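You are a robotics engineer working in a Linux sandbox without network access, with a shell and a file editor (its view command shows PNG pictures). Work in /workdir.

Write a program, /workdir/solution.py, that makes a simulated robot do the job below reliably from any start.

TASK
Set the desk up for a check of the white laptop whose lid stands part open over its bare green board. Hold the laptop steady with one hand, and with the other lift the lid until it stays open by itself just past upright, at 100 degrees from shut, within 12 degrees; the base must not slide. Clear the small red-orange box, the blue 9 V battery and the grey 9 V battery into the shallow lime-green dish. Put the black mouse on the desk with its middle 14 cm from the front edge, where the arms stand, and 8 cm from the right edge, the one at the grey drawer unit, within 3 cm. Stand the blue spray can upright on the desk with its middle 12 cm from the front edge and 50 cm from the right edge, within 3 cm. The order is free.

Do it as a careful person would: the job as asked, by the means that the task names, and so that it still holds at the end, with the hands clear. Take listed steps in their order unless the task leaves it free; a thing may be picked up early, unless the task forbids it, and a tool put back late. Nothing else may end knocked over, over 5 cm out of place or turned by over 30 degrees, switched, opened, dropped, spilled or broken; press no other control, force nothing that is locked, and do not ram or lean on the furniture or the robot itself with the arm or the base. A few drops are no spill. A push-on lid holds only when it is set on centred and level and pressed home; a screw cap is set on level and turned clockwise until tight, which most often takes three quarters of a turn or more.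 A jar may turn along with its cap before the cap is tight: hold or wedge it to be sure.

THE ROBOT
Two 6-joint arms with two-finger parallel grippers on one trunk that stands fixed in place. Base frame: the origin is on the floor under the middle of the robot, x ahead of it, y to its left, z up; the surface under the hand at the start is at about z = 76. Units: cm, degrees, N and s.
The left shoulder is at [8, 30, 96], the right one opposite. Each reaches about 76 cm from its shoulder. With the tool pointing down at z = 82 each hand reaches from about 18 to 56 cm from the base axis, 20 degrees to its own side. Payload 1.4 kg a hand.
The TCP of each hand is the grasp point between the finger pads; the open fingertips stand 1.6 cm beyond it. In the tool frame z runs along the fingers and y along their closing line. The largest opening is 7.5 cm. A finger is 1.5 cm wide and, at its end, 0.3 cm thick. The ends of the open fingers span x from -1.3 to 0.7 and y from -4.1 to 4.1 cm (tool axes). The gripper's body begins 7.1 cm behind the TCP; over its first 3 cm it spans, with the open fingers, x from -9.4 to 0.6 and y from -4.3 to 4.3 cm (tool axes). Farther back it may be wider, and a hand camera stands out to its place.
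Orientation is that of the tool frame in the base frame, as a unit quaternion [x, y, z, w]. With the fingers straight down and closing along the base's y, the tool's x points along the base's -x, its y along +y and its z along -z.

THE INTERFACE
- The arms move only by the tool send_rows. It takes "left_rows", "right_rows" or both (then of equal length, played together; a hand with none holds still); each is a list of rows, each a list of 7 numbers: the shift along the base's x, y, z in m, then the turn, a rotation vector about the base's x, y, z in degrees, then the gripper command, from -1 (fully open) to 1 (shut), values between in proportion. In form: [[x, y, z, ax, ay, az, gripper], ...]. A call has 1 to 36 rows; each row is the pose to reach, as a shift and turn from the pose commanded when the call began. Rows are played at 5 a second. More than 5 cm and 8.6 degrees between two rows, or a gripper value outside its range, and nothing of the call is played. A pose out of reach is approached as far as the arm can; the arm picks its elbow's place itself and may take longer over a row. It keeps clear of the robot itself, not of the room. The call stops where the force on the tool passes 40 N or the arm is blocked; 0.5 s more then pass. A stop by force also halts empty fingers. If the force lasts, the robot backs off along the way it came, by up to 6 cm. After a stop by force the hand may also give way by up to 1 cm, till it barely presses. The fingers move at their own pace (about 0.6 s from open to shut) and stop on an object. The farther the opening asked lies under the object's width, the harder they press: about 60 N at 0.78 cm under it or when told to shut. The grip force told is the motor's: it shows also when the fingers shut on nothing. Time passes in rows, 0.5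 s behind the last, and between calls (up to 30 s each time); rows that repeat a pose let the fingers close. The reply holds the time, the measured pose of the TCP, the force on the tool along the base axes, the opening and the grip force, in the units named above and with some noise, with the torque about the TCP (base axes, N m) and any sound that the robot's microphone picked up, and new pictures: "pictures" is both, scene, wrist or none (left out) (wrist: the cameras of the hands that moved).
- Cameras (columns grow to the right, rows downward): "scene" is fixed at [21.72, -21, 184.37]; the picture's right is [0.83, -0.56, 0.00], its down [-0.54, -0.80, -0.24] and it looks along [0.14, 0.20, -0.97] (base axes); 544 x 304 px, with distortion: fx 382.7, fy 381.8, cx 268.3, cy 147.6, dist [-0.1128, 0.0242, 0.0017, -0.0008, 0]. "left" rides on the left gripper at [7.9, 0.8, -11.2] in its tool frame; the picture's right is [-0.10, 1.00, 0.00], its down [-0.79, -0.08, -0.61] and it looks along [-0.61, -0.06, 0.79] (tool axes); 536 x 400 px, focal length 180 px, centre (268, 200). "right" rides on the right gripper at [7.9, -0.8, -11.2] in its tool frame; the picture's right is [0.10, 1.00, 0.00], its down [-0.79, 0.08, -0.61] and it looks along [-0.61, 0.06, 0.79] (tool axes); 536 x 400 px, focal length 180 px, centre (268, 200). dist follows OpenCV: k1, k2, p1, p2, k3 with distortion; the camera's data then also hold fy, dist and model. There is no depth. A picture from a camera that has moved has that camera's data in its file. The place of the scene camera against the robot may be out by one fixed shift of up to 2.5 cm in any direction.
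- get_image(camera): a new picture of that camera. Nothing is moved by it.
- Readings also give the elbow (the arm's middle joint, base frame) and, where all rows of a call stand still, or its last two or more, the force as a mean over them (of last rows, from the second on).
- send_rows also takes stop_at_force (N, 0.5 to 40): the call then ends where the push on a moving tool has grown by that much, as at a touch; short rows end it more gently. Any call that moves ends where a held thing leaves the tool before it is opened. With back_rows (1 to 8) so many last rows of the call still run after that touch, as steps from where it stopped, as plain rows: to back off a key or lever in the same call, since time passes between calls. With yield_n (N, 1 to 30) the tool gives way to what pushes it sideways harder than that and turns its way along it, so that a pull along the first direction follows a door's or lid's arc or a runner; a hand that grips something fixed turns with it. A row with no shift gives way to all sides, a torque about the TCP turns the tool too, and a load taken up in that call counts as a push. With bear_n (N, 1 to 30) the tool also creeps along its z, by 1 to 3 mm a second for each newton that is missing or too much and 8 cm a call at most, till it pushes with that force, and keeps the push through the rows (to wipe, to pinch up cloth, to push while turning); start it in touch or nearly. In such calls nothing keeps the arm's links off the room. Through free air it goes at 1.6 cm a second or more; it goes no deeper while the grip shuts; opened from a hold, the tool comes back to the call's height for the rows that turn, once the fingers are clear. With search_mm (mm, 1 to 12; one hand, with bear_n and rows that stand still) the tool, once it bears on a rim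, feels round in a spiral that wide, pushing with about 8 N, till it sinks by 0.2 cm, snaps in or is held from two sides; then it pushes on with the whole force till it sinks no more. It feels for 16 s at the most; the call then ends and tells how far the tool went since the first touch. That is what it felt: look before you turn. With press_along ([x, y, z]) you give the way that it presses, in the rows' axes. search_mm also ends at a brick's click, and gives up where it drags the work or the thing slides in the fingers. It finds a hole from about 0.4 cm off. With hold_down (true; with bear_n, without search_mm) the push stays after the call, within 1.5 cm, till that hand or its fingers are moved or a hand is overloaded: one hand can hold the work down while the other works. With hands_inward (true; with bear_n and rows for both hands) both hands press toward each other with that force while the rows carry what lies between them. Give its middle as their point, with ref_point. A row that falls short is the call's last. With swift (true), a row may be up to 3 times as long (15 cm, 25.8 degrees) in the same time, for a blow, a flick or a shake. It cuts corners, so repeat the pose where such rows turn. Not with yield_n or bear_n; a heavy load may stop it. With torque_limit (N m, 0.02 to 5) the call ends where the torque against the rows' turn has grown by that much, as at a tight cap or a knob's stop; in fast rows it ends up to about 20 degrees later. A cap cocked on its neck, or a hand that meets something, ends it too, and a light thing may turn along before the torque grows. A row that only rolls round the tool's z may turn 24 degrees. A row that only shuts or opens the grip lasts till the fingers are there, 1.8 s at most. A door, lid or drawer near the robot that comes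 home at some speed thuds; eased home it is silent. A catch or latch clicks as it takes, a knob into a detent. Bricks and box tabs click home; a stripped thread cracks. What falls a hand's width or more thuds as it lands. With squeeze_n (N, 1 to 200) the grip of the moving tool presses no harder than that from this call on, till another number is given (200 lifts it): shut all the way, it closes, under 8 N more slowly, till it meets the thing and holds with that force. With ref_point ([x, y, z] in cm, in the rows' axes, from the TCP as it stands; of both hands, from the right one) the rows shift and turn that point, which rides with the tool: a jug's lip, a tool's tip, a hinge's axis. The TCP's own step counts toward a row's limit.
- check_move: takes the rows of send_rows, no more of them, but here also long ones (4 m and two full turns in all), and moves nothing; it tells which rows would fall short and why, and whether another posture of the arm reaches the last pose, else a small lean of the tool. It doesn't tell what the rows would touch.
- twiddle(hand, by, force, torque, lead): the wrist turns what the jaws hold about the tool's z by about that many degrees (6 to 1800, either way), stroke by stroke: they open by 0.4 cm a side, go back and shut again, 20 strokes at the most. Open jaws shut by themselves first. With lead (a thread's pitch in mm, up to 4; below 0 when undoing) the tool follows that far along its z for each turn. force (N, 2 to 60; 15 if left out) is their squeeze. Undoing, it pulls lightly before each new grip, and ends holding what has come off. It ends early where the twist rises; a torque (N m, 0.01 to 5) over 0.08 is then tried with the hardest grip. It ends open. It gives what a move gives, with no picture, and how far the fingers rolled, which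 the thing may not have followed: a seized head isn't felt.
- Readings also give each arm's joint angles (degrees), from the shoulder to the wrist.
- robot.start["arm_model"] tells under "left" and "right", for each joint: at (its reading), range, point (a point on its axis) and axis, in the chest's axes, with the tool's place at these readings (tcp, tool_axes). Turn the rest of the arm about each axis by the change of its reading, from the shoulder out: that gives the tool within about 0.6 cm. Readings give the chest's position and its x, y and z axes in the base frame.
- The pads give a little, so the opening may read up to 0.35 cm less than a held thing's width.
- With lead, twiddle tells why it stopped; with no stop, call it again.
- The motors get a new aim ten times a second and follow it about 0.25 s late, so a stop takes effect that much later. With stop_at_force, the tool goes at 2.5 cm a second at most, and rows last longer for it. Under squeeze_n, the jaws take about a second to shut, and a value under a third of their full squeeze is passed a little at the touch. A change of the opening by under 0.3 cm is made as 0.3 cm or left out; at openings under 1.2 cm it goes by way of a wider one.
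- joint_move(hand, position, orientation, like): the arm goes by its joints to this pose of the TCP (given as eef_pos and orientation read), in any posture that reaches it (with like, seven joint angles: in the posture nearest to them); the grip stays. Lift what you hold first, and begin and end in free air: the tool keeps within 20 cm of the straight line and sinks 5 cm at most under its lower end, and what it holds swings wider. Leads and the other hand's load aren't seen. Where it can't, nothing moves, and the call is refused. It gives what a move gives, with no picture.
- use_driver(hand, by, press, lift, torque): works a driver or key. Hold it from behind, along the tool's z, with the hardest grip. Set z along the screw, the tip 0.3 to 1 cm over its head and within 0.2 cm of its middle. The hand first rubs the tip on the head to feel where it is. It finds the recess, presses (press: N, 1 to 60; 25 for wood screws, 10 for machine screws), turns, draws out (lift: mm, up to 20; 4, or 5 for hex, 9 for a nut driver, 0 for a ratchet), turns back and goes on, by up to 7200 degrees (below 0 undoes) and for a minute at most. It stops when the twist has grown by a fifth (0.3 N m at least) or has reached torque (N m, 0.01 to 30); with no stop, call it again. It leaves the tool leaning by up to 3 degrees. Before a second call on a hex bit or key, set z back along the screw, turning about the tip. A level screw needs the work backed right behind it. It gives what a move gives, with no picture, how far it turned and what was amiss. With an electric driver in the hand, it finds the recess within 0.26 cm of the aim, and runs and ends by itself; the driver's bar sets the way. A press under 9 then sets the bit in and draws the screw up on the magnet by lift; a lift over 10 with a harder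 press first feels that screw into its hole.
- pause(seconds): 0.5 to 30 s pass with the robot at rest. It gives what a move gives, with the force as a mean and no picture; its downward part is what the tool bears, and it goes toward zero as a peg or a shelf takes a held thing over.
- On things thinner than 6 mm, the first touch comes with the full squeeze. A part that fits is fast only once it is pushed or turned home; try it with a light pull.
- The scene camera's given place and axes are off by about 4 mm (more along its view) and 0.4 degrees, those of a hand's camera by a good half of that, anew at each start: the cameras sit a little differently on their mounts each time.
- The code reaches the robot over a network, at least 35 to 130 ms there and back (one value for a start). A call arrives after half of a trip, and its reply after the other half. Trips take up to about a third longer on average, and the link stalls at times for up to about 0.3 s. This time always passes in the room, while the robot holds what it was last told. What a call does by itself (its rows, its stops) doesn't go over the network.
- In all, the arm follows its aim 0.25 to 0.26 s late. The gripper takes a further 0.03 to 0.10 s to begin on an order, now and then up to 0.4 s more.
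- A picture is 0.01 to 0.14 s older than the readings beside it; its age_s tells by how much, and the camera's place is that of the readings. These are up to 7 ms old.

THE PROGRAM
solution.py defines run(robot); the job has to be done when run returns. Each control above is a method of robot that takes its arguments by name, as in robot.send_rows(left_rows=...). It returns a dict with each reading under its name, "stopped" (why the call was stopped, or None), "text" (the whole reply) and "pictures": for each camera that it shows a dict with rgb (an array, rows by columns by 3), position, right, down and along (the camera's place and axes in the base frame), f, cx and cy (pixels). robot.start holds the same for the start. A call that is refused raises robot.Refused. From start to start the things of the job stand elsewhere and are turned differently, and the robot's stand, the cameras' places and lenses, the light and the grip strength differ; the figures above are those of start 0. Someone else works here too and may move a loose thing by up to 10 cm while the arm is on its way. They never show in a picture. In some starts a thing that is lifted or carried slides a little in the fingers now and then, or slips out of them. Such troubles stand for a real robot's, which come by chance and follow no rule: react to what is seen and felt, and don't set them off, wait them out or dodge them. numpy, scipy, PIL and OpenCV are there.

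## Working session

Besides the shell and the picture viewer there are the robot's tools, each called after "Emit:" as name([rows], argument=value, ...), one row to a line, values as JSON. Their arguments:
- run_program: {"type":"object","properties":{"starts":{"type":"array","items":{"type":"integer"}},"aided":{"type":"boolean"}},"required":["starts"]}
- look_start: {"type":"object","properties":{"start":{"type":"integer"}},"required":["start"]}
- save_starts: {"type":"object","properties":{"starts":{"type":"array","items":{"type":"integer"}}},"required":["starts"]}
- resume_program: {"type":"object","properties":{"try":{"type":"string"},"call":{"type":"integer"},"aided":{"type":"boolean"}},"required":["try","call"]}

Start 0 reads:
clock: 0.0
left_eef_pos: [39.79, 30.1, 88.49]
left_orientation: [0.001, 1.0, -0.003, 0.002]
left_wrist_force: [-0.1, 0.1, 0.0]
left_ft_torque: [0.01, 0.02, 0.01]
left_grip_width: 7.5
left_finger_force: 0.0
left_joint angles: [-0.3, 26.7, 0.0, 93.2, 59.8, 89.6, -0.4]
left_elbow: [19.9, 30.11, 119.61]
right_eef_pos: [39.7, -30.01, 88.41]
right_orientation: [-0.004, 1.0, -0.004, 0.0]
right_wrist_force: [-0.2, 0.4, 0.1]
right_ft_torque: [0.03, -0.01, -0.02]
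right_grip_width: 7.5
right_finger_force: 0.0
right_joint angles: [0.2, 26.8, 0.0, 93.3, 59.9, 90.5, -0.2]
right_elbow: [19.9, -29.91, 119.6]
chest position: [0.01, 0.01, 96.02]
chest axes: [[1.0, 0.0, 0.0], [0.0, 1.0, 0.0], [0.0, 0.0, 1.0]]
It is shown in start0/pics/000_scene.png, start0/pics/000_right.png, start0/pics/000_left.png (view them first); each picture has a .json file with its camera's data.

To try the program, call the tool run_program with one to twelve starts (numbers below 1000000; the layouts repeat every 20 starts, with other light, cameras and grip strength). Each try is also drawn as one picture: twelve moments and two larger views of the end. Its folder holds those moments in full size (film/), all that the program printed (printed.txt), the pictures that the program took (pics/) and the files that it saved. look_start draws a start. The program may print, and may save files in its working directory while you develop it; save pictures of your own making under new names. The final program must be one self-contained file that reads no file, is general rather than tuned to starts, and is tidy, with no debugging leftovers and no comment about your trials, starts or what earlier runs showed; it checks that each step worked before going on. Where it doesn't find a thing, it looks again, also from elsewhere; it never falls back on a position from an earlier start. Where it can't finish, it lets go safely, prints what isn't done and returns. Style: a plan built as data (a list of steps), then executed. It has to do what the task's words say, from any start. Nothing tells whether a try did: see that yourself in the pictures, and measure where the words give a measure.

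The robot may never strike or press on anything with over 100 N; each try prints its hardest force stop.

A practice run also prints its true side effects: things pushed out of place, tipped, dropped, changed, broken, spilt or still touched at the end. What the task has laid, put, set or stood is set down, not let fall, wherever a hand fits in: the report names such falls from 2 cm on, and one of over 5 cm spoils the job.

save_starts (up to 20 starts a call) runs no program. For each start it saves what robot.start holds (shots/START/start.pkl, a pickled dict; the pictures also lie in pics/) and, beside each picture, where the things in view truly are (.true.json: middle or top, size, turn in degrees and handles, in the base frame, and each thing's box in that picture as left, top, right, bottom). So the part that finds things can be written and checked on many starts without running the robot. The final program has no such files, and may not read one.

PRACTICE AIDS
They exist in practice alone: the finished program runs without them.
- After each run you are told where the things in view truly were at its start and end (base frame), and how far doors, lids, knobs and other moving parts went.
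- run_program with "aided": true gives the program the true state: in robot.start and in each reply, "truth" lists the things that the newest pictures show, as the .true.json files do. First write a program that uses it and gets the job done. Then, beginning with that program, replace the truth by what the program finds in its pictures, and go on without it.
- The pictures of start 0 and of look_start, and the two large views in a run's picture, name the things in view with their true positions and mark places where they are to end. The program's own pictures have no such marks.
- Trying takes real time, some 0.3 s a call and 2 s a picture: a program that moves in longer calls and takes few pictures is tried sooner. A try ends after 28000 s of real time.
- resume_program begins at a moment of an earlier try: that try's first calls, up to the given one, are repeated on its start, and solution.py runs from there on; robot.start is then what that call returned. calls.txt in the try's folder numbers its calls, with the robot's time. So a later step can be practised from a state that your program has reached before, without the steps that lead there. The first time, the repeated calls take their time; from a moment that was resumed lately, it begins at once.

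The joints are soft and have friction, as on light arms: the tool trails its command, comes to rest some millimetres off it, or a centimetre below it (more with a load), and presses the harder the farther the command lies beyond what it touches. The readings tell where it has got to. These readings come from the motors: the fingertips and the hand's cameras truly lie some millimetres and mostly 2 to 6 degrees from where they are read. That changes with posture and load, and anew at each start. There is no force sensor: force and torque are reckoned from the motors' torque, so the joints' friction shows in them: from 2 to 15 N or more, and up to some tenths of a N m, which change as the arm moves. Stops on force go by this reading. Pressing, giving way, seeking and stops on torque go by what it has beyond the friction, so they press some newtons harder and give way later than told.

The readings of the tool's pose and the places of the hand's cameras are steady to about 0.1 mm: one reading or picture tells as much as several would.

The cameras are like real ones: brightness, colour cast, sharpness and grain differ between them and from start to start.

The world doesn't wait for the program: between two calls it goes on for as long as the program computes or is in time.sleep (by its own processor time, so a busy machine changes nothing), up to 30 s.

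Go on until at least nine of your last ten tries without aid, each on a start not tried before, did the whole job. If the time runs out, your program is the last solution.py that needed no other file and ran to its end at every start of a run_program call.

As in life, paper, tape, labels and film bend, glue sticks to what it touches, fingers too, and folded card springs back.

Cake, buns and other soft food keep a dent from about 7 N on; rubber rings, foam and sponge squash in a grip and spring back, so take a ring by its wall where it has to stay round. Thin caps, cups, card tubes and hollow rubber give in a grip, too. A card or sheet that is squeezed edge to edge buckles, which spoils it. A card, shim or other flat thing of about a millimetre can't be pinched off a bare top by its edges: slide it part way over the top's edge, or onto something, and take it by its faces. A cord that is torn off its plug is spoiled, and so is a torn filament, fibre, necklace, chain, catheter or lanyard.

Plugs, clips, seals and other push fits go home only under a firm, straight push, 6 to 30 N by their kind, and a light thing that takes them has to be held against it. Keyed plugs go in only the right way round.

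```bash
cd /workdir; ls -laR . | head -50; cat start0/pics/*.json; nproc; free -g; python3 -c "import sys; print(sys.version)"; pip list 2>/dev/null
```

```text
.:
total 16
drwxr-xr-x  4 agent agent 4096 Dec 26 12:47 .
drwxr-xr-x 22 root  root  4096 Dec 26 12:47 ..
drwxr-xr-x  2 agent agent 4096 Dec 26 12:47 pics
drwxr-xr-x  3 agent agent 4096 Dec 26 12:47 start0

./pics:
total 8
drwxr-xr-x 2 agent agent 4096 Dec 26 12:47 .
drwxr-xr-x 4 agent agent 4096 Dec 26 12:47 ..

./start0:
total 12
drwxr-xr-x 3 agent agent 4096 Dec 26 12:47 .
drwxr-xr-x 4 agent agent 4096 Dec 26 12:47 ..
drwxr-xr-x 2 agent agent 4096 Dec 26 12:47 pics

./start0/pics:
total 1016
drwxr-xr-x 2 agent agent   4096 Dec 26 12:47 .
drwxr-xr-x 3 agent agent   4096 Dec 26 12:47 ..
-rw-r--r-- 1 agent agent    197 Jan  1  1970 000_left.json
-rw-r--r-- 1 agent agent 354191 Jan  1  1970 000_left.png
-rw-r--r-- 1 agent agent    196 Jan  1  1970 000_right.json
-rw-r--r-- 1 agent agent 367878 Jan  1  1970 000_right.png
-rw-r--r-- 1 agent agent    275 Jan  1  1970 000_scene.json
-rw-r--r-- 1 agent agent 293103 Jan  1  1970 000_scene.png
{"position": [31.78, 31.08, 99.77], "right": [0.0983, 0.9951, -0.0048], "down": [0.7846, -0.0746, 0.6155], "along": [0.6122, -0.0643, -0.7882], "f": 179.7, "cx": 268.0, "cy": 200.0, "age_s": 0.023}{"position": [31.71, -30.8, 99.71], "right": [-0.1053, 0.9944, -0.0061], "down": [0.7874, 0.0871, 0.6102], "along": [0.6073, 0.0595, -0.7923], "f": 179.7, "cx": 268.0, "cy": 200.0, "age_s": 0.026}{"position": [21.72, -21.0, 184.37], "right": [0.8273, -0.5617, 0.0], "down": [-0.5449, -0.8026, -0.2427], "along": [0.1363, 0.2008, -0.9701], "f": 382.7, "cx": 268.3, "cy": 147.6, "fy": 381.8, "dist": [-0.1128, 0.0242, 0.0017, -0.0008, 0], "model": "radial", "age_s": 0.022}2
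               total        used        free      shared  buff/cache   available
Mem:               3           0           3           0           0           3
Swap:              0           0           0
3.13.15 (main, Aug  5 2026, 12:25:43) [GCC 15.3.0]
```

View /workdir/start0/pics/000_scene.png

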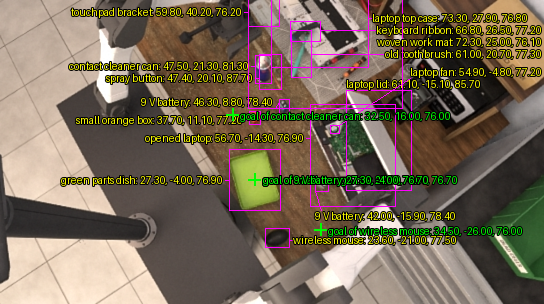

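View /workdir/start0/pics/000_right.png

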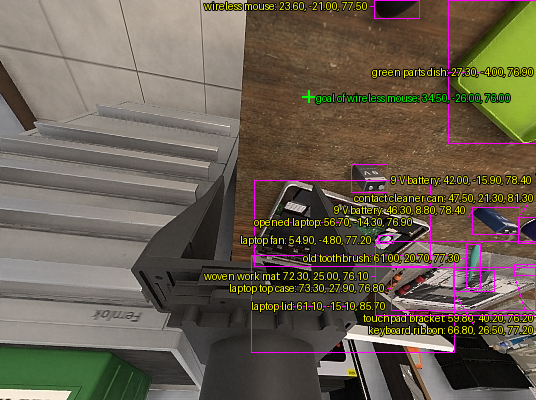

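View /workdir/start0/pics/000_left.png

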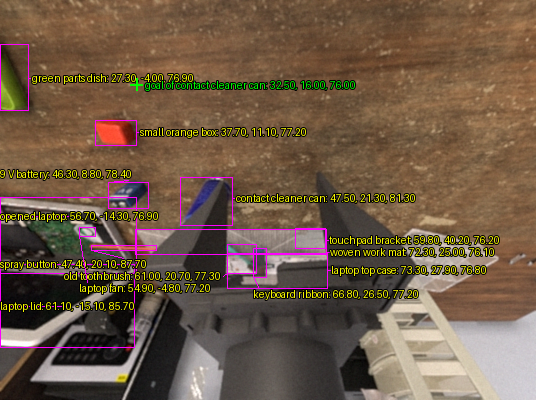

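Emit:
save_starts(starts=[0,1,2,3,4,5,6,7,8,9,10,11,12,13,14,15,16,17,18,19])

```text
shots/0: start.pkl, pics/000_scene.true.json, pics/000_right.true.json, pics/000_left.true.json
shots/1: start.pkl, pics/000_scene.true.json, pics/000_right.true.json, pics/000_left.true.json
shots/2: start.pkl, pics/000_scene.true.json, pics/000_right.true.json, pics/000_left.true.json
shots/3: start.pkl, pics/000_scene.true.json, pics/000_right.true.json, pics/000_left.true.json
shots/4: start.pkl, pics/000_scene.true.json, pics/000_right.true.json, pics/000_left.true.json
shots/5: start.pkl, pics/000_scene.true.json, pics/000_right.true.json, pics/000_left.true.json
shots/6: start.pkl, pics/000_scene.true.json, pics/000_right.true.json, pics/000_left.true.json
shots/7: start.pkl, pics/000_scene.true.json, pics/000_right.true.json, pics/000_left.true.json
shots/8: start.pkl, pics/000_scene.true.json, pics/000_right.true.json, pics/000_left.true.json
shots/9: start.pkl, pics/000_scene.true.json, pics/000_right.true.json, pics/000_left.true.json
shots/10: start.pkl, pics/000_scene.true.json, pics/000_right.true.json, pics/000_left.true.json
shots/11: start.pkl, pics/000_scene.true.json, pics/000_right.true.json, pics/000_left.true.json
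shots/12: start.pkl, pics/000_scene.true.json, pics/000_right.true.json, pics/000_left.true.json
shots/13: start.pkl, pics/000_scene.true.json, pics/000_right.true.json, pics/000_left.true.json
shots/14: start.pkl, pics/000_scene.true.json, pics/000_right.true.json, pics/000_left.true.json
shots/15: start.pkl, pics/000_scene.true.json, pics/000_right.true.json, pics/000_left.true.json
shots/16: start.pkl, pics/000_scene.true.json, pics/000_right.true.json, pics/000_left.true.json
shots/17: start.pkl, pics/000_scene.true.json, pics/000_right.true.json, pics/000_left.true.json
shots/18: start.pkl, pics/000_scene.true.json, pics/000_right.true.json, pics/000_left.true.json
shots/19: start.pkl, pics/000_scene.true.json, pics/000_right.true.json, pics/000_left.true.json
```

```bash
cd /workdir; python3 -c "
import numpy, scipy, PIL, cv2
print(numpy.__version__, scipy.__version__, PIL.__version__, cv2.__version__)"; python3 -m pip list 2>/dev/null; python3 -c "import matplotlib" ; python3 -c "import sklearn"; python3 -c "import torch"; which gcc g++
```

```text
2.3.5 1.16.1 12.3.0 4.12.0Traceback (most recent call last):
  File "<string>", line 1, in <module>
    import matplotlib
ModuleNotFoundError: No module named 'matplotlib'
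Traceback (most recent call last):
  File "<string>", line 1, in <module>
    import sklearn
ModuleNotFoundError: No module named 'sklearn'
Traceback (most recent call last):
  File "<string>", line 1, in <module>
    import torch
ModuleNotFoundError: No module named 'torch'
which: no gcc in (/usr/local/sbin:/usr/local/bin:/usr/sbin:/usr/bin:/sbin:/bin)
which: no g++ in (/usr/local/sbin:/usr/local/bin:/usr/sbin:/usr/bin:/sbin:/bin)
```

```bash
cd /workdir; ls -la shots/0 shots/0/pics; cat shots/0/pics/000_scene.true.json; echo; python3 -c "
import pickle
s=pickle.load(open('shots/0/start.pkl','rb'))
for k,v in s.items():
    if k=='pictures':
        for c,p in v.items():
            print(c,{a:(b if a!='rgb' else b.shape) for a,b in p.items()})
    else: print(k,':',v)
"
```

```text
shots/0:
total 1760
drwxr-xr-x  3 agent agent    4096 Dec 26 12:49 .
drwxr-xr-x 22 agent agent    4096 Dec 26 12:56 ..
drwxr-xr-x  2 agent agent    4096 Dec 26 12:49 pics
-rw-r--r--  1 agent agent 1787313 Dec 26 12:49 start.pkl

shots/0/pics:
total 984
drwxr-xr-x 2 agent agent   4096 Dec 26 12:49 .
drwxr-xr-x 3 agent agent   4096 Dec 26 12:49 ..
-rw-r--r-- 1 agent agent    197 Jan  1  1970 000_left.json
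-rw-r--r-- 1 agent agent 347271 Jan  1  1970 000_left.png
-rw-r--r-- 1 agent agent   2819 Jan  1  1970 000_left.true.json
-rw-r--r-- 1 agent agent    196 Jan  1  1970 000_right.json
-rw-r--r-- 1 agent agent 350506 Jan  1  1970 000_right.png
-rw-r--r-- 1 agent agent   2826 Jan  1  1970 000_right.true.json
-rw-r--r-- 1 agent agent    275 Jan  1  1970 000_scene.json
-rw-r--r-- 1 agent agent 272640 Jan  1  1970 000_scene.png
-rw-r--r-- 1 agent agent   2876 Jan  1  1970 000_scene.true.json
{"time_s": 0.0, "things": [{"name": "opened laptop", "centre": [56.7, -14.3, 76.9], "size": [27.9, 18.6, 1.8], "yaw": -100.0, "tilt": 0, "foot_top_z": [76.0, 77.8], "box": [310, 104, 395, 206]}, {"name": "laptop lid", "centre": [61.1, -15.1, 85.7], "handles": [[56.1, -14.1, 92.9]], "moves": "turns", "axis": [0.18, 0.98, 0.0], "pivot": [68.4, -2.2, 78.2], "now": 55.0, "shut_open": [0.0, 130.0], "box": [346, 90, 411, 190]}, {"name": "wireless mouse", "centre": [23.6, -21.0, 77.5], "size": [4.6, 7.0, 3.0], "yaw": -104.0, "tilt": 0, "foot_top_z": [76.0, 79.0], "box": [265, 228, 289, 247]}, {"name": "bare desk edge", "top": [32.5, 36.0, 76.0], "size": [132.0, 24.0], "yaw": -90.0}, {"name": "small orange box", "centre": [37.7, 11.1, 77.2], "size": [2.4, 3.0, 2.4], "yaw": 172.0, "tilt": 0, "foot_top_z": [76.0, 78.4], "box": [249, 111, 260, 124]}, {"name": "green parts dish", "centre": [27.3, -4.0, 76.9], "size": [15.0, 11.0, 1.8], "yaw": 72.0, "tilt": 0, "foot_top_z": [76.0, 77.8], "box": [229, 149, 280, 210]}, {"name": "9 V battery", "centre": [46.3, 8.8, 78.4], "size": [2.6, 1.8, 4.8], "yaw": -92.0, "tilt": 0, "foot_top_z": [76.0, 80.8], "box": [279, 99, 289, 114]}, {"name": "9 V battery", "centre": [42.0, -15.9, 78.4], "size": [2.6, 1.8, 4.8], "yaw": -77.0, "tilt": 0, "foot_top_z": [76.0, 80.8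], "box": [315, 178, 328, 191]}, {"name": "contact cleaner can", "centre": [47.5, 21.3, 81.3], "size": [4.6, 4.6, 10.6], "yaw": 63.0, "tilt": 0, "foot_top_z": [76.0, 86.6], "box": [255, 55, 271, 83]}, {"name": "spray button", "centre": [47.4, 20.1, 87.7], "handles": [[47.5, 21.3, 88.7]], "moves": "slides", "axis": [0.0, 0.0, -1.0], "now": -0.0, "shut_open": [0.0, 0.2], "box": [259, 54, 281, 89]}, {"name": "touchpad bracket", "centre": [59.8, 40.2, 76.2], "size": [12.2, 5.7, 0.2], "yaw": -94.0, "tilt": 0, "foot_top_z": [76.1, 76.3], "box": [248, -2, 279, 26]}, {"name": "old toothbrush", "centre": [61.0, 20.7, 77.3], "size": [16.4, 1.6, 1.5], "yaw": 37.0, "tilt": 4, "foot_top_z": [76.0, 78.5], "box": [291, 30, 311, 77]}, {"name": "keyboard ribbon", "centre": [66.8, 26.5, 77.2], "corners": [[72.0, 27.5, 77.0], [61.8, 27.8, 76.5], [61.8, 25.4, 76.9], [71.8, 25.1, 77.0]], "top_z": 78.1, "own_corners": [[61.8, 27.8, 76.5], [61.8, 25.4, 76.9], [71.8, 25.1, 77.0], [72.0, 27.5, 77.0]], "lies_open": 1.0, "box": [290, 21, 320, 41]}, {"name": "laptop fan", "centre": [54.9, -4.8, 77.2], "moves": "turns", "axis": [0.0, 0.0, 1.0], "pivot": [54.9, -4.8, 77.2], "now": 0.0, "shut_open": [0.0, 360.0], "box": [330, 125, 339, 133]}, {"name": "woven work mat", "centre": [72.3, 25.0, 76.1], "size": [45.0, 31.1, 0.1], "yaw": -92.0, "tilt": 0, "foot_top_z": [76.0, 76.1], "box": [248, -18, 402, 108]}, {"name": "laptop top case", "centre": [73.3, 27.9, 76.8], "size": [28.7, 18.7, 1.4], "yaw": -93.0, "tilt": 0, "foot_top_z": [76.1, 77.5], "box": [271, -18, 368, 67]}]}
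stopped : None
text : clock: 0.0
left_eef_pos: [39.79, 30.1, 88.49]
left_orientation: [0.001, 1.0, -0.003, 0.002]
left_wrist_force: [-0.1, 0.1, 0.0]
left_ft_torque: [0.01, 0.02, 0.01]
left_grip_width: 7.5
left_finger_force: 0.0
left_joint angles: [-0.3, 26.7, 0.0, 93.2, 59.8, 89.6, -0.4]
left_elbow: [19.9, 30.11, 119.61]
right_eef_pos: [39.7, -30.01, 88.41]
right_orientation: [-0.004, 1.0, -0.004, 0.0]
right_wrist_force: [-0.2, 0.4, 0.1]
right_ft_torque: [0.03, -0.01, -0.02]
right_grip_width: 7.5
right_finger_force: 0.0
right_joint angles: [0.2, 26.8, 0.0, 93.3, 59.9, 90.5, -0.2]
right_elbow: [19.9, -29.91, 119.6]
chest position: [0.01, 0.01, 96.02]
chest axes: [[1.0, 0.0, 0.0], [0.0, 1.0, 0.0], [0.0, 0.0, 1.0]]
clock : 0.0
left_eef_pos : [39.79, 30.1, 88.49]
left_orientation : [0.001, 1.0, -0.003, 0.002]
left_wrist_force : [-0.1, 0.1, 0.0]
left_ft_torque : [0.01, 0.02, 0.01]
left_grip_width : 7.5
left_finger_force : 0.0
left_joint angles : [-0.3, 26.7, 0.0, 93.2, 59.8, 89.6, -0.4]
left_elbow : [19.9, 30.11, 119.61]
right_eef_pos : [39.7, -30.01, 88.41]
right_orientation : [-0.004, 1.0, -0.004, 0.0]
right_wrist_force : [-0.2, 0.4, 0.1]
right_ft_torque : [0.03, -0.01, -0.02]
right_grip_width : 7.5
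right_finger_force : 0.0
right_joint angles : [0.2, 26.8, 0.0, 93.3, 59.9, 90.5, -0.2]
right_elbow : [19.9, -29.91, 119.6]
chest position : [0.01, 0.01, 96.02]
chest axes : [[1.0, 0.0, 0.0], [0.0, 1.0, 0.0], [0.0, 0.0, 1.0]]
scene {'position': array([ 21.72, -21.  , 184.37]), 'right': array([ 0.8273, -0.5617,  0.    ]), 'down': array([-0.5449, -0.8026, -0.2427]), 'along': array([ 0.1363,  0.2008, -0.9701]), 'f': 382.7, 'cx': 268.3, 'cy': 147.6, 'fy': 381.8, 'dist': array([-0.1128,  0.0242,  0.0017, -0.0008,  0.    ]), 'model': 'radial', 'age_s': 0.022, 'rgb': (304, 544, 3)}
right {'position': array([ 31.71, -30.8 ,  99.71]), 'right': array([-0.1053,  0.9944, -0.0061]), 'down': array([0.7874, 0.0871, 0.6102]), 'along': array([ 0.6073,  0.0595, -0.7923]), 'f': 179.7, 'cx': 268.0, 'cy': 200.0, 'age_s': 0.026, 'rgb': (400, 536, 3)}
left {'position': array([31.78, 31.08, 99.77]), 'right': array([ 0.0983,  0.9951, -0.0048]), 'down': array([ 0.7846, -0.0746,  0.6155]), 'along': array([ 0.6122, -0.0643, -0.7882]), 'f': 179.7, 'cx': 268.0, 'cy': 200.0, 'age_s': 0.023, 'rgb': (400, 536, 3)}
arm_model : {'left': {'at': [-0.31, 26.69, 0.0, 93.23, 59.8, 89.6, -0.37], 'range': [[-148.0, 173.0], [-88.0, 118.0], [0.0, 0.0], [2.0, 175.0], [-88.0, 88.0], [2.0, 178.0], [-118.0, 118.0]], 'point': [[6.0, 30.0, -4.09], [8.0, 30.01, 0.0], [8.0, 30.01, 0.0], [19.86, 30.07, 23.59], [44.08, 30.2, 16.56], [48.07, 30.22, 9.18], [44.14, 30.18, 5.63]], 'axis': [[0.0, 0.0, -1.0], [-0.0053, 1.0, 0.0], [0.0, 0.0, 0.0], [-0.0053, 1.0, 0.0], [-0.0053, 1.0, 0.0], [1.0, 0.0053, 0.0048], [-0.0049, 0.007, 1.0]], 'slides': [False, False, False, False, False, False, False], 'tcp': [39.8, 30.09, -7.49], 'tool_axes': [[-1.0, 0.0012, -0.0049], [0.0012, 1.0, -0.007], [0.0049, -0.007, -1.0]]}, 'right': {'at': [0.24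, 26.8, 0.0, 93.33, 59.91, 90.46, -0.19], 'range': [[-148.0, 173.0], [-88.0, 118.0], [0.0, 0.0], [2.0, 175.0], [-88.0, 88.0], [2.0, 178.0], [-118.0, 118.0]], 'point': [[6.0, -30.0, -4.09], [8.0, -29.99, 0.0], [8.0, -29.99, 0.0], [19.9, -29.94, 23.56], [44.11, -29.84, 16.45], [48.05, -29.82, 9.05], [44.1, -29.87, 5.52]], 'axis': [[0.0, 0.0, 1.0], [-0.0042, 1.0, 0.0], [0.0, 0.0, 0.0], [-0.0042, 1.0, 0.0], [-0.0042, 1.0, 0.0], [-1.0, -0.0042, 0.0008], [-0.0007, -0.0081, -1.0]], 'slides': [False, False, False, False, False, False, False], 'tcp': [39.69, -30.01, -7.57], 'tool_axes': [[-1.0, -0.0076, 0.0008], [-0.0076, 0.9999, -0.0081], [-0.0007, -0.0081, -1.0]]}}
```

```bash
cd /workdir; mkdir -p tmp; cat > tmp/tab.py <<'E'
import json,pickle,numpy as np
np.set_printoptions(precision=2,suppress=True,linewidth=200)
for s in range(20):
    th={}
    for c in ['scene','left','right']:
        t=json.load(open(f'shots/{s}/pics/000_{c}.true.json'))
        for x in t['things']:
            th[(x['name'],tuple(x.get('centre',x.get('top'))))]=x
    st=pickle.load(open(f'shots/{s}/start.pkl','rb'))
    p=st['pictures']['scene']
    print('=====',s,p['position'],p['along'],p['right'],p['f'],p['rgb'].shape, st['left_eef_pos'],st['right_eef_pos'],st['chest position'], st['pictures']['left']['f'], st['pictures']['left']['rgb'].shape)
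    for k,x in th.items():
        if x['name'] in('laptop fan','spray button','keyboard ribbon','touchpad bracket','old toothbrush','laptop top case'): continue
        print('  ',x['name'],x.get('centre',x.get('top')),x.get('size'),x.get('yaw'),x.get('tilt'),x.get('now',''),x.get('handles',''),x.get('pivot',''))
E
python3 tmp/tab.py
```

```text
===== 0 [ 21.72 -21.   184.37] [ 0.14  0.2  -0.97] [ 0.83 -0.56  0.  ] 382.7 (304, 544, 3) [39.79, 30.1, 88.49] [39.7, -30.01, 88.41] [0.01, 0.01, 96.02] 179.7 (400, 536, 3)
   opened laptop [56.7, -14.3, 76.9] [27.9, 18.6, 1.8] -100.0 0   
   laptop lid [61.1, -15.1, 85.7] None None None 55.0 [[56.1, -14.1, 92.9]] [68.4, -2.2, 78.2]
   wireless mouse [23.6, -21.0, 77.5] [4.6, 7.0, 3.0] -104.0 0   
   bare desk edge [32.5, 36.0, 76.0] [132.0, 24.0] -90.0 None   
   small orange box [37.7, 11.1, 77.2] [2.4, 3.0, 2.4] 172.0 0   
   green parts dish [27.3, -4.0, 76.9] [15.0, 11.0, 1.8] 72.0 0   
   9 V battery [46.3, 8.8, 78.4] [2.6, 1.8, 4.8] -92.0 0   
   9 V battery [42.0, -15.9, 78.4] [2.6, 1.8, 4.8] -77.0 0   
   contact cleaner can [47.5, 21.3, 81.3] [4.6, 4.6, 10.6] 63.0 0   
   woven work mat [72.3, 25.0, 76.1] [45.0, 31.1, 0.1] -92.0 0   
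===== 1 [ 38.42  -4.45 184.29] [ 0.03  0.09 -1.  ] [ 0.94 -0.34  0.  ] 382.7 (304, 544, 3) [39.34, 30.32, 88.95] [39.92, -29.98, 88.48] [-0.01, 0.01, 95.99] 179.7 (400, 536, 3)
   opened laptop [61.7, -9.3, 76.9] [27.9, 18.6, 1.8] -100.0 0   
   laptop lid [66.1, -10.1, 85.7] None None None 55.0 [[61.1, -9.1, 92.9]] [73.4, 2.8, 78.2]
   wireless mouse [29.7, -18.9, 77.5] [4.6, 7.0, 3.0] -171.0 0   
   bare desk edge [37.5, 41.0, 76.0] [132.0, 24.0] -90.0 None   
   small orange box [36.6, 13.8, 77.2] [2.4, 3.0, 2.4] -135.0 0   
   green parts dish [34.8, 0.8, 76.9] [15.0, 11.0, 1.8] -104.0 0   
   9 V battery [59.3, 17.0, 78.4] [2.6, 1.8, 4.8] 99.0 0   
   9 V battery [47.0, -4.3, 78.4] [2.6, 1.8, 4.8] -114.0 0   
   contact cleaner can [52.8, 27.8, 81.3] [4.6, 4.6, 10.6] -30.0 0   
   woven work mat [77.3, 30.0, 76.1] [45.0, 31.1, 0.1] -92.0 0   
===== 2 [  4.3  -12.55 212.56] [ 0.27  0.13 -0.95] [ 0.44 -0.9   0.  ] 382.7 (304, 544, 3) [39.73, 30.11, 88.48] [39.65, -30.0, 88.45] [-0.02, -0.0, 96.01] 179.7 (400, 536, 3)
   opened laptop [61.7, -9.3, 76.9] [27.9, 18.6, 1.8] -100.0 0   
   laptop lid [66.1, -10.1, 85.7] None None None 55.0 [[61.1, -9.1, 92.9]] [73.4, 2.8, 78.2]
   wireless mouse [30.6, -15.6, 77.5] [4.6, 7.0, 3.0] -48.0 0   
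   bare desk edge [37.5, 41.0, 76.0] [132.0, 24.0] -90.0 None   
   small orange box [40.0, 29.1, 77.2] [2.4, 3.0, 2.4] -51.0 0   
   green parts dish [35.2, 4.3, 76.9] [15.0, 11.0, 1.8] -79.0 0   
   9 V battery [43.8, 22.9, 78.4] [2.6, 1.8, 4.8] 178.0 0   
   9 V battery [37.7, -14.3, 78.4] [2.6, 1.8, 4.8] 98.0 0   
   contact cleaner can [53.1, 22.9, 81.3] [4.6, 4.6, 10.6] -105.0 0   
   woven work mat [77.3, 30.0, 76.1] [45.0, 31.1, 0.1] -92.0 0   
===== 3 [ 25.47 -24.74 184.36] [ 0.06  0.26 -0.96] [ 0.97 -0.24  0.  ] 382.7 (304, 544, 3) [39.86, 30.08, 88.48] [30.73, -30.01, 88.3] [-0.0, -0.0, 95.99] 179.7 (400, 536, 3)
   opened laptop [51.7, -14.3, 76.9] [27.9, 18.6, 1.8] -100.0 0   
   laptop lid [56.1, -15.1, 85.7] None None None 55.0 [[51.1, -14.1, 92.9]] [63.4, -2.2, 78.2]
   wireless mouse [19.0, -11.7, 77.5] [4.6, 7.0, 3.0] -73.0 0   
   bare desk edge [27.5, 36.0, 76.0] [132.0, 24.0] -90.0 None   
   small orange box [35.2, 14.2, 77.2] [2.4, 3.0, 2.4] -50.0 0   
   green parts dish [22.5, 3.3, 76.9] [15.0, 11.0, 1.8] -168.0 0   
   9 V battery [33.8, 4.5, 78.4] [2.6, 1.8, 4.8] 165.0 0   
   9 V battery [29.6, -6.6, 78.4] [2.6, 1.8, 4.8] 13.0 0   
   contact cleaner can [41.9, 22.0, 81.3] [4.6, 4.6, 10.6] 122.0 0   
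   woven work mat [67.3, 25.0, 76.1] [45.0, 31.1, 0.1] -92.0 0   
===== 4 [ 16.9   -1.19 220.41] [ 0.15  0.01 -0.99] [ 0.06 -1.    0.  ] 382.7 (304, 544, 3) [39.68, 30.29, 88.53] [39.32, -29.98, 88.43] [0.01, 0.02, 95.99] 179.7 (400, 536, 3)
   opened laptop [56.7, -14.3, 76.9] [27.9, 18.6, 1.8] -100.0 0   
   laptop lid [61.1, -15.1, 85.7] None None None 55.0 [[56.1, -14.1, 92.9]] [68.4, -2.2, 78.2]
   wireless mouse [23.3, -20.9, 77.5] [4.6, 7.0, 3.0] -127.0 0   
   bare desk edge [32.5, 36.0, 76.0] [132.0, 24.0] -90.0 None   
   small orange box [30.3, 8.9, 77.2] [2.4, 3.0, 2.4] -32.0 0   
   green parts dish [33.7, -5.7, 76.9] [15.0, 11.0, 1.8] 8.0 0   
   9 V battery [47.1, 9.4, 78.4] [2.6, 1.8, 4.8] 44.0 0   
   9 V battery [39.6, -19.1, 78.4] [2.6, 1.8, 4.8] 97.0 0   
   contact cleaner can [47.8, 21.9, 81.3] [4.6, 4.6, 10.6] -8.0 0   
   woven work mat [72.3, 25.0, 76.1] [45.0, 31.1, 0.1] -92.0 0   
===== 5 [ 33.2    7.91 187.87] [-0.02 -0.09 -1.  ] [-0.97  0.24  0.  ] 382.7 (304, 544, 3) [39.72, 30.1, 88.41] [30.54, -29.97, 88.39] [-0.0, 0.02, 95.99] 179.7 (400, 536, 3)
   opened laptop [51.7, -14.3, 76.9] [27.9, 18.6, 1.8] -100.0 0   
   laptop lid [56.1, -15.1, 85.7] None None None 55.0 [[51.1, -14.1, 92.9]] [63.4, -2.2, 78.2]
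   wireless mouse [25.4, -18.5, 77.5] [4.6, 7.0, 3.0] 167.0 0   
   bare desk edge [27.5, 36.0, 76.0] [132.0, 24.0] -90.0 None   
   small orange box [33.4, -0.3, 77.2] [2.4, 3.0, 2.4] 42.0 0   
   green parts dish [21.4, -4.1, 76.9] [15.0, 11.0, 1.8] -68.0 0   
   9 V battery [35.3, 20.7, 78.4] [2.6, 1.8, 4.8] -161.0 0   
   9 V battery [32.9, -17.5, 78.4] [2.6, 1.8, 4.8] 149.0 0   
   contact cleaner can [43.0, 16.9, 81.3] [4.6, 4.6, 10.6] -104.0 0   
   woven work mat [67.3, 25.0, 76.1] [45.0, 31.1, 0.1] -92.0 0   
===== 6 [ 62.85  -9.82 181.36] [-0.19  0.15 -0.97] [0.62 0.78 0.  ] 278.9 (304, 544, 3) [39.78, 30.06, 88.47] [39.79, -30.35, 88.44] [0.0, 0.02, 95.98] 179.7 (400, 536, 3)
   opened laptop [61.7, -9.3, 76.9] [27.9, 18.6, 1.8] -100.0 0   
   laptop lid [66.1, -10.1, 85.7] None None None 55.0 [[61.1, -9.1, 92.9]] [73.4, 2.8, 78.2]
   wireless mouse [27.5, -10.3, 77.5] [4.6, 7.0, 3.0] -7.0 0   
   bare desk edge [37.5, 41.0, 76.0] [132.0, 24.0] -90.0 None   
   small orange box [46.3, 26.2, 77.2] [2.4, 3.0, 2.4] -177.0 0   
   green parts dish [33.5, 6.4, 76.9] [15.0, 11.0, 1.8] -119.0 0   
   9 V battery [53.7, 11.3, 78.4] [2.6, 1.8, 4.8] 9.0 0   
   9 V battery [41.2, -9.6, 78.4] [2.6, 1.8, 4.8] -101.0 0   
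   contact cleaner can [52.6, 27.7, 81.3] [4.6, 4.6, 10.6] 174.0 0   
   woven work mat [77.3, 30.0, 76.1] [45.0, 31.1, 0.1] -92.0 0   
===== 7 [ 16.34  -1.17 184.58] [ 0.16  0.01 -0.99] [ 0.05 -1.    0.  ] 347.4 (304, 544, 3) [39.86, 29.98, 88.59] [30.56, -29.77, 88.45] [0.01, 0.01, 95.98] 179.7 (400, 536, 3)
   opened laptop [51.7, -14.3, 76.9] [27.9, 18.6, 1.8] -100.0 0   
   laptop lid [56.1, -15.1, 85.7] None None None 55.0 [[51.1, -14.1, 92.9]] [63.4, -2.2, 78.2]
   wireless mouse [22.9, -20.9, 77.5] [4.6, 7.0, 3.0] -169.0 0   
   bare desk edge [27.5, 36.0, 76.0] [132.0, 24.0] -90.0 None   
   small orange box [35.1, 18.8, 77.2] [2.4, 3.0, 2.4] -12.0 0   
   green parts dish [27.6, -5.5, 76.9] [15.0, 11.0, 1.8] -164.0 0   
   9 V battery [34.5, 5.8, 78.4] [2.6, 1.8, 4.8] 111.0 0   
   9 V battery [36.4, -22.3, 78.4] [2.6, 1.8, 4.8] -5.0 0   
   contact cleaner can [44.6, 16.5, 81.3] [4.6, 4.6, 10.6] -155.0 0   
   woven work mat [67.3, 25.0, 76.1] [45.0, 31.1, 0.1] -92.0 0   
===== 8 [ 20.11  -8.42 182.97] [ 0.18  0.1  -0.98] [ 0.5  -0.87  0.  ] 382.7 (304, 544, 3) [39.84, 30.04, 88.55] [39.74, -30.0, 88.44] [0.0, 0.01, 96.0] 179.7 (400, 536, 3)
   opened laptop [61.7, -9.3, 76.9] [27.9, 18.6, 1.8] -100.0 0   
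   laptop lid [66.1, -10.1, 85.7] None None None 55.0 [[61.1, -9.1, 92.9]] [73.4, 2.8, 78.2]
   wireless mouse [29.6, -16.7, 77.5] [4.6, 7.0, 3.0] -47.0 0   
   bare desk edge [37.5, 41.0, 76.0] [132.0, 24.0] -90.0 None   
   small orange box [42.7, 8.7, 77.2] [2.4, 3.0, 2.4] -128.0 0   
   green parts dish [30.8, 4.1, 76.9] [15.0, 11.0, 1.8] 174.0 0   
   9 V battery [45.2, 16.1, 78.4] [2.6, 1.8, 4.8] 5.0 0   
   9 V battery [35.0, -6.4, 78.4] [2.6, 1.8, 4.8] 110.0 0   
   contact cleaner can [54.1, 26.6, 81.3] [4.6, 4.6, 10.6] -94.0 0   
   woven work mat [77.3, 30.0, 76.1] [45.0, 31.1, 0.1] -92.0 0   
===== 9 [ 59.38 -18.24 182.89] [-0.21  0.17 -0.96] [0.64 0.77 0.  ] 279.1 (304, 544, 3) [39.67, 30.33, 89.15] [39.57, -30.29, 88.45] [-0.01, 0.0, 96.0] 179.7 (400, 536, 3)
   opened laptop [56.7, -14.3, 76.9] [27.9, 18.6, 1.8] -100.0 0   
   laptop lid [61.1, -15.1, 85.7] None None None 55.0 [[56.1, -14.1, 92.9]] [68.4, -2.2, 78.2]
   wireless mouse [29.0, -17.0, 77.5] [4.6, 7.0, 3.0] -90.0 0   
   bare desk edge [32.5, 36.0, 76.0] [132.0, 24.0] -90.0 None   
   small orange box [43.0, 14.5, 77.2] [2.4, 3.0, 2.4] 102.0 0   
   green parts dish [27.5, -6.4, 76.9] [15.0, 11.0, 1.8] 7.0 0   
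   9 V battery [45.6, 4.1, 78.4] [2.6, 1.8, 4.8] -22.0 0   
   9 V battery [37.6, -19.8, 78.4] [2.6, 1.8, 4.8] -69.0 0   
   contact cleaner can [49.3, 23.7, 81.3] [4.6, 4.6, 10.6] -106.0 0   
   woven work mat [72.3, 25.0, 76.1] [45.0, 31.1, 0.1] -92.0 0   
===== 10 [ 49.85 -12.07 185.4 ] [-0.13  0.11 -0.99] [0.64 0.77 0.  ] 283.4 (304, 544, 3) [39.78, 30.01, 88.5] [39.72, -30.01, 88.46] [-0.01, 0.0, 95.99] 179.7 (400, 536, 3)
   opened laptop [56.7, -14.3, 76.9] [27.9, 18.6, 1.8] -100.0 0   
   laptop lid [61.1, -15.1, 85.7] None None None 55.0 [[56.1, -14.1, 92.9]] [68.4, -2.2, 78.2]
   wireless mouse [26.5, -23.1, 77.5] [4.6, 7.0, 3.0] 148.0 0   
   bare desk edge [32.5, 36.0, 76.0] [132.0, 24.0] -90.0 None   
   small orange box [30.3, 9.9, 77.2] [2.4, 3.0, 2.4] -124.0 0   
   green parts dish [29.6, -3.4, 76.9] [15.0, 11.0, 1.8] 51.0 0   
   9 V battery [42.4, 16.3, 78.4] [2.6, 1.8, 4.8] 65.0 0   
   9 V battery [40.3, -17.6, 78.4] [2.6, 1.8, 4.8] 27.0 0   
   contact cleaner can [48.1, 20.8, 81.3] [4.6, 4.6, 10.6] 19.0 0   
   woven work mat [72.3, 25.0, 76.1] [45.0, 31.1, 0.1] -92.0 0   
===== 11 [ 12.8   -8.68 178.98] [ 0.24  0.13 -0.96] [ 0.49 -0.87  0.  ] 382.7 (304, 544, 3) [39.96, 30.27, 88.55] [39.7, -30.05, 88.31] [-0.01, -0.0, 96.0] 179.7 (400, 536, 3)
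   opened laptop [56.7, -9.3, 76.9] [27.9, 18.6, 1.8] -100.0 0   
   laptop lid [61.1, -10.1, 85.7] None None None 55.0 [[56.1, -9.1, 92.9]] [68.4, 2.8, 78.2]
   wireless mouse [23.4, -19.5, 77.5] [4.6, 7.0, 3.0] -145.0 0   
   bare desk edge [32.5, 41.0, 76.0] [132.0, 24.0] -90.0 None   
   small orange box [44.1, 17.4, 77.2] [2.4, 3.0, 2.4] -162.0 0   
   green parts dish [34.3, 0.2, 76.9] [15.0, 11.0, 1.8] 76.0 0   
   9 V battery [35.8, 12.1, 78.4] [2.6, 1.8, 4.8] -83.0 0   
   9 V battery [35.6, -11.3, 78.4] [2.6, 1.8, 4.8] 43.0 0   
   contact cleaner can [48.5, 26.1, 81.3] [4.6, 4.6, 10.6] -11.0 0   
   woven work mat [72.3, 30.0, 76.1] [45.0, 31.1, 0.1] -92.0 0   
===== 12 [ 33.02  20.05 182.73] [ 0.08 -0.22 -0.97] [-0.94 -0.35  0.  ] 314.1 (304, 544, 3) [30.7, 29.95, 88.49] [39.82, -30.02, 88.45] [-0.0, -0.01, 96.02] 179.7 (400, 536, 3)
   opened laptop [56.7, -9.3, 76.9] [27.9, 18.6, 1.8] -100.0 0   
   laptop lid [61.1, -10.1, 85.7] None None None 55.0 [[56.1, -9.1, 92.9]] [68.4, 2.8, 78.2]
   wireless mouse [36.5, -13.8, 77.5] [4.6, 7.0, 3.0] 94.0 0   
   bare desk edge [32.5, 41.0, 76.0] [132.0, 24.0] -90.0 None   
   small orange box [39.7, 13.3, 77.2] [2.4, 3.0, 2.4] -107.0 0   
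   green parts dish [35.6, -0.4, 76.9] [15.0, 11.0, 1.8] 5.0 0   
   9 V battery [52.7, 15.9, 78.4] [2.6, 1.8, 4.8] 153.0 0   
   9 V battery [28.8, -21.1, 78.4] [2.6, 1.8, 4.8] -89.0 0   
   contact cleaner can [47.6, 24.6, 81.3] [4.6, 4.6, 10.6] -36.0 0   
   top grey unit drawer [69.4, -59.0, 85.4] None None None 0.0 [[53.3, -59.0, 89.2]] 
   dead cell bin [76.0, -49.0, 100.2] [15.0, 23.5, 12.5] -90.0 0  [[64.6, -49.0, 100.5]] 
===== 13 [ 32.19 -22.64 183.74] [ 0.05  0.23 -0.97] [ 0.98 -0.22  0.  ] 382.7 (304, 544, 3) [39.36, 30.25, 89.02] [39.85, -30.07, 88.46] [-0.01, 0.02, 96.01] 179.7 (400, 536, 3)
   opened laptop [56.7, -14.3, 76.9] [27.9, 18.6, 1.8] -100.0 0   
   laptop lid [61.1, -15.1, 85.7] None None None 55.0 [[56.1, -14.1, 92.9]] [68.4, -2.2, 78.2]
   wireless mouse [23.5, -18.5, 77.5] [4.6, 7.0, 3.0] 168.0 0   
   bare desk edge [32.5, 36.0, 76.0] [132.0, 24.0] -90.0 None   
   small orange box [30.9, 15.5, 77.2] [2.4, 3.0, 2.4] -104.0 0   
   green parts dish [33.2, 1.7, 76.9] [15.0, 11.0, 1.8] 125.0 0   
   9 V battery [45.6, 14.6, 78.4] [2.6, 1.8, 4.8] -55.0 0   
   9 V battery [38.2, -11.8, 78.4] [2.6, 1.8, 4.8] 56.0 0   
   contact cleaner can [47.3, 21.7, 81.3] [4.6, 4.6, 10.6] -162.0 0   
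   woven work mat [72.3, 25.0, 76.1] [45.0, 31.1, 0.1] -92.0 0   
===== 14 [ 23.11  10.35 182.85] [ 0.1  -0.05 -0.99] [-0.45 -0.9   0.  ] 295.8 (304, 544, 3) [39.7, 30.28, 88.5] [39.71, -29.99, 88.43] [0.0, -0.01, 96.0] 179.7 (400, 536, 3)
   opened laptop [51.7, -9.3, 76.9] [27.9, 18.6, 1.8] -100.0 0   
   laptop lid [56.1, -10.1, 85.7] None None None 55.0 [[51.1, -9.1, 92.9]] [63.4, 2.8, 78.2]
   wireless mouse [21.8, -10.1, 77.5] [4.6, 7.0, 3.0] -68.0 0   
   small orange box [33.4, 21.7, 77.2] [2.4, 3.0, 2.4] -37.0 0   
   green parts dish [25.8, 5.1, 76.9] [15.0, 11.0, 1.8] -22.0 0   
   9 V battery [39.2, 27.3, 78.4] [2.6, 1.8, 4.8] 106.0 0   
   9 V battery [29.1, -13.5, 78.4] [2.6, 1.8, 4.8] 98.0 0   
   contact cleaner can [43.3, 21.6, 81.3] [4.6, 4.6, 10.6] 21.0 0   
   woven work mat [67.3, 30.0, 76.1] [45.0, 31.1, 0.1] -92.0 0   
   red precision screwdriver [64.1, 17.9, 76.9] [1.5, 1.5, 15.6] 86.0 90   
===== 15 [ 19.74   0.6  184.93] [ 0.18 -0.   -0.98] [-0.01 -1.    0.  ] 336.9 (304, 544, 3) [39.78, 30.28, 88.54] [39.87, -29.95, 88.41] [-0.01, 0.0, 96.0] 179.7 (400, 536, 3)
   opened laptop [56.7, -14.3, 76.9] [27.9, 18.6, 1.8] -100.0 0   
   laptop lid [61.1, -15.1, 85.7] None None None 55.0 [[56.1, -14.1, 92.9]] [68.4, -2.2, 78.2]
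   wireless mouse [23.6, -10.1, 77.5] [4.6, 7.0, 3.0] 9.0 0   
   bare desk edge [32.5, 36.0, 76.0] [132.0, 24.0] -90.0 None   
   small orange box [42.4, 12.3, 77.2] [2.4, 3.0, 2.4] 53.0 0   
   green parts dish [31.4, 0.7, 76.9] [15.0, 11.0, 1.8] 178.0 0   
   9 V battery [50.1, 4.6, 78.4] [2.6, 1.8, 4.8] 39.0 0   
   9 V battery [41.5, -16.2, 78.4] [2.6, 1.8, 4.8] -32.0 0   
   contact cleaner can [49.1, 17.7, 81.3] [4.6, 4.6, 10.6] 63.0 0   
   woven work mat [72.3, 25.0, 76.1] [45.0, 31.1, 0.1] -92.0 0   
===== 16 [ 21.28   1.19 184.56] [ 0.16 -0.01 -0.99] [-0.06 -1.    0.  ] 331.3 (304, 544, 3) [39.8, 30.12, 88.55] [39.95, -30.06, 88.5] [-0.02, 0.01, 96.0] 179.7 (400, 536, 3)
   opened laptop [56.7, -14.3, 76.9] [27.9, 18.6, 1.8] -100.0 0   
   laptop lid [61.1, -15.1, 85.7] None None None 55.0 [[56.1, -14.1, 92.9]] [68.4, -2.2, 78.2]
   wireless mouse [24.7, -25.7, 77.5] [4.6, 7.0, 3.0] 57.0 0   
   bare desk edge [32.5, 36.0, 76.0] [132.0, 24.0] -90.0 None   
   small orange box [36.7, 20.7, 77.2] [2.4, 3.0, 2.4] 45.0 0   
   green parts dish [33.6, -3.6, 76.9] [15.0, 11.0, 1.8] 142.0 0   
   9 V battery [44.2, 9.7, 78.4] [2.6, 1.8, 4.8] 158.0 0   
   9 V battery [42.3, -25.4, 78.4] [2.6, 1.8, 4.8] 83.0 0   
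   contact cleaner can [47.9, 22.5, 81.3] [4.6, 4.6, 10.6] 22.0 0   
   woven work mat [72.3, 25.0, 76.1] [45.0, 31.1, 0.1] -92.0 0   
===== 17 [ 26.43 -14.73 186.14] [ 0.13  0.14 -0.98] [ 0.72 -0.69  0.  ] 382.7 (304, 544, 3) [39.77, 29.9, 88.57] [39.79, -30.0, 88.44] [-0.01, 0.01, 95.99] 179.7 (400, 536, 3)
   opened laptop [56.7, -9.3, 76.9] [27.9, 18.6, 1.8] -100.0 0   
   laptop lid [61.1, -10.1, 85.7] None None None 55.0 [[56.1, -9.1, 92.9]] [68.4, 2.8, 78.2]
   wireless mouse [36.0, -13.7, 77.5] [4.6, 7.0, 3.0] -39.0 0   
   bare desk edge [32.5, 41.0, 76.0] [132.0, 24.0] -90.0 None   
   small orange box [37.0, 21.4, 77.2] [2.4, 3.0, 2.4] -37.0 0   
   green parts dish [25.4, 1.0, 76.9] [15.0, 11.0, 1.8] 84.0 0   
   9 V battery [51.2, 13.4, 78.4] [2.6, 1.8, 4.8] -59.0 0   
   9 V battery [42.3, -10.8, 78.4] [2.6, 1.8, 4.8] -86.0 0   
   contact cleaner can [48.9, 24.1, 81.3] [4.6, 4.6, 10.6] -6.0 0   
   woven work mat [72.3, 30.0, 76.1] [45.0, 31.1, 0.1] -92.0 0   
===== 18 [ 18.77   0.33 186.08] [ 0.16 -0.   -0.99] [-0. -1.  0.] 325.0 (304, 544, 3) [39.69, 30.28, 88.52] [39.77, -29.96, 88.43] [0.01, 0.0, 96.0] 179.7 (400, 536, 3)
   opened laptop [56.7, -14.3, 76.9] [27.9, 18.6, 1.8] -100.0 0   
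   laptop lid [61.1, -15.1, 85.7] None None None 55.0 [[56.1, -14.1, 92.9]] [68.4, -2.2, 78.2]
   wireless mouse [29.3, -15.9, 77.5] [4.6, 7.0, 3.0] 133.0 0   
   bare desk edge [32.5, 36.0, 76.0] [132.0, 24.0] -90.0 None   
   small orange box [28.2, 11.2, 77.2] [2.4, 3.0, 2.4] 34.0 0   
   green parts dish [33.6, -3.7, 76.9] [15.0, 11.0, 1.8] -9.0 0   
   9 V battery [43.5, 14.9, 78.4] [2.6, 1.8, 4.8] -42.0 0   
   9 V battery [25.1, -23.1, 78.4] [2.6, 1.8, 4.8] -60.0 0   
   contact cleaner can [46.8, 22.3, 81.3] [4.6, 4.6, 10.6] 145.0 0   
   woven work mat [72.3, 25.0, 76.1] [45.0, 31.1, 0.1] -92.0 0   
===== 19 [ 17.45   5.74 183.33] [ 0.19 -0.04 -0.98] [-0.23 -0.97  0.  ] 310.2 (304, 544, 3) [39.85, 30.0, 88.49] [39.74, -29.96, 88.44] [-0.0, -0.01, 96.01] 179.7 (400, 536, 3)
   opened laptop [56.7, -9.3, 76.9] [27.9, 18.6, 1.8] -100.0 0   
   laptop lid [61.1, -10.1, 85.7] None None None 55.0 [[56.1, -9.1, 92.9]] [68.4, 2.8, 78.2]
   wireless mouse [23.5, -21.4, 77.5] [4.6, 7.0, 3.0] -135.0 0   
   bare desk edge [32.5, 41.0, 76.0] [132.0, 24.0] -90.0 None   
   small orange box [43.4, 28.8, 77.2] [2.4, 3.0, 2.4] 160.0 0   
   green parts dish [27.0, 4.7, 76.9] [15.0, 11.0, 1.8] 171.0 0   
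   9 V battery [45.5, 14.2, 78.4] [2.6, 1.8, 4.8] 91.0 0   
   9 V battery [27.4, -6.9, 78.4] [2.6, 1.8, 4.8] -172.0 0   
   contact cleaner can [49.0, 25.6, 81.3] [4.6, 4.6, 10.6] -11.0 0   
   woven work mat [72.3, 30.0, 76.1] [45.0, 31.1, 0.1] -92.0 0   
```

```bash
cd /workdir; cat > tmp/mont.py <<'E'
import cv2,sys,numpy as np
def mont(files,cols,out,scale=1):
    ims=[cv2.imread(f) if isinstance(f,str) else f for f in files]
    h=max(i.shape[0] for i in ims); w=max(i.shape[1] for i in ims)
    rows=(len(ims)+cols-1)//cols
    M=np.zeros((rows*h,cols*w,3),np.uint8)
    for k,i in enumerate(ims):
        M[k//cols*h:k//cols*h+i.shape[0],k%cols*w:k%cols*w+i.shape[1]]=i
    if scale!=1: M=cv2.resize(M,None,fx=scale,fy=scale,interpolation=cv2.INTER_CUBIC if scale>1 else cv2.INTER_AREA)
    cv2.imwrite(out,M)
if __name__=='__main__':
    mont(sys.argv[4:],int(sys.argv[2]),sys.argv[1],float(sys.argv[3]))
E
python3 tmp/mont.py tmp/a.png 3 1 $(for i in $(seq 0 11); do echo shots/$i/pics/000_scene.png; done); python3 tmp/mont.py tmp/b.png 1 3 shots/0/pics/000_scene.png
```

```text
(no output)
```

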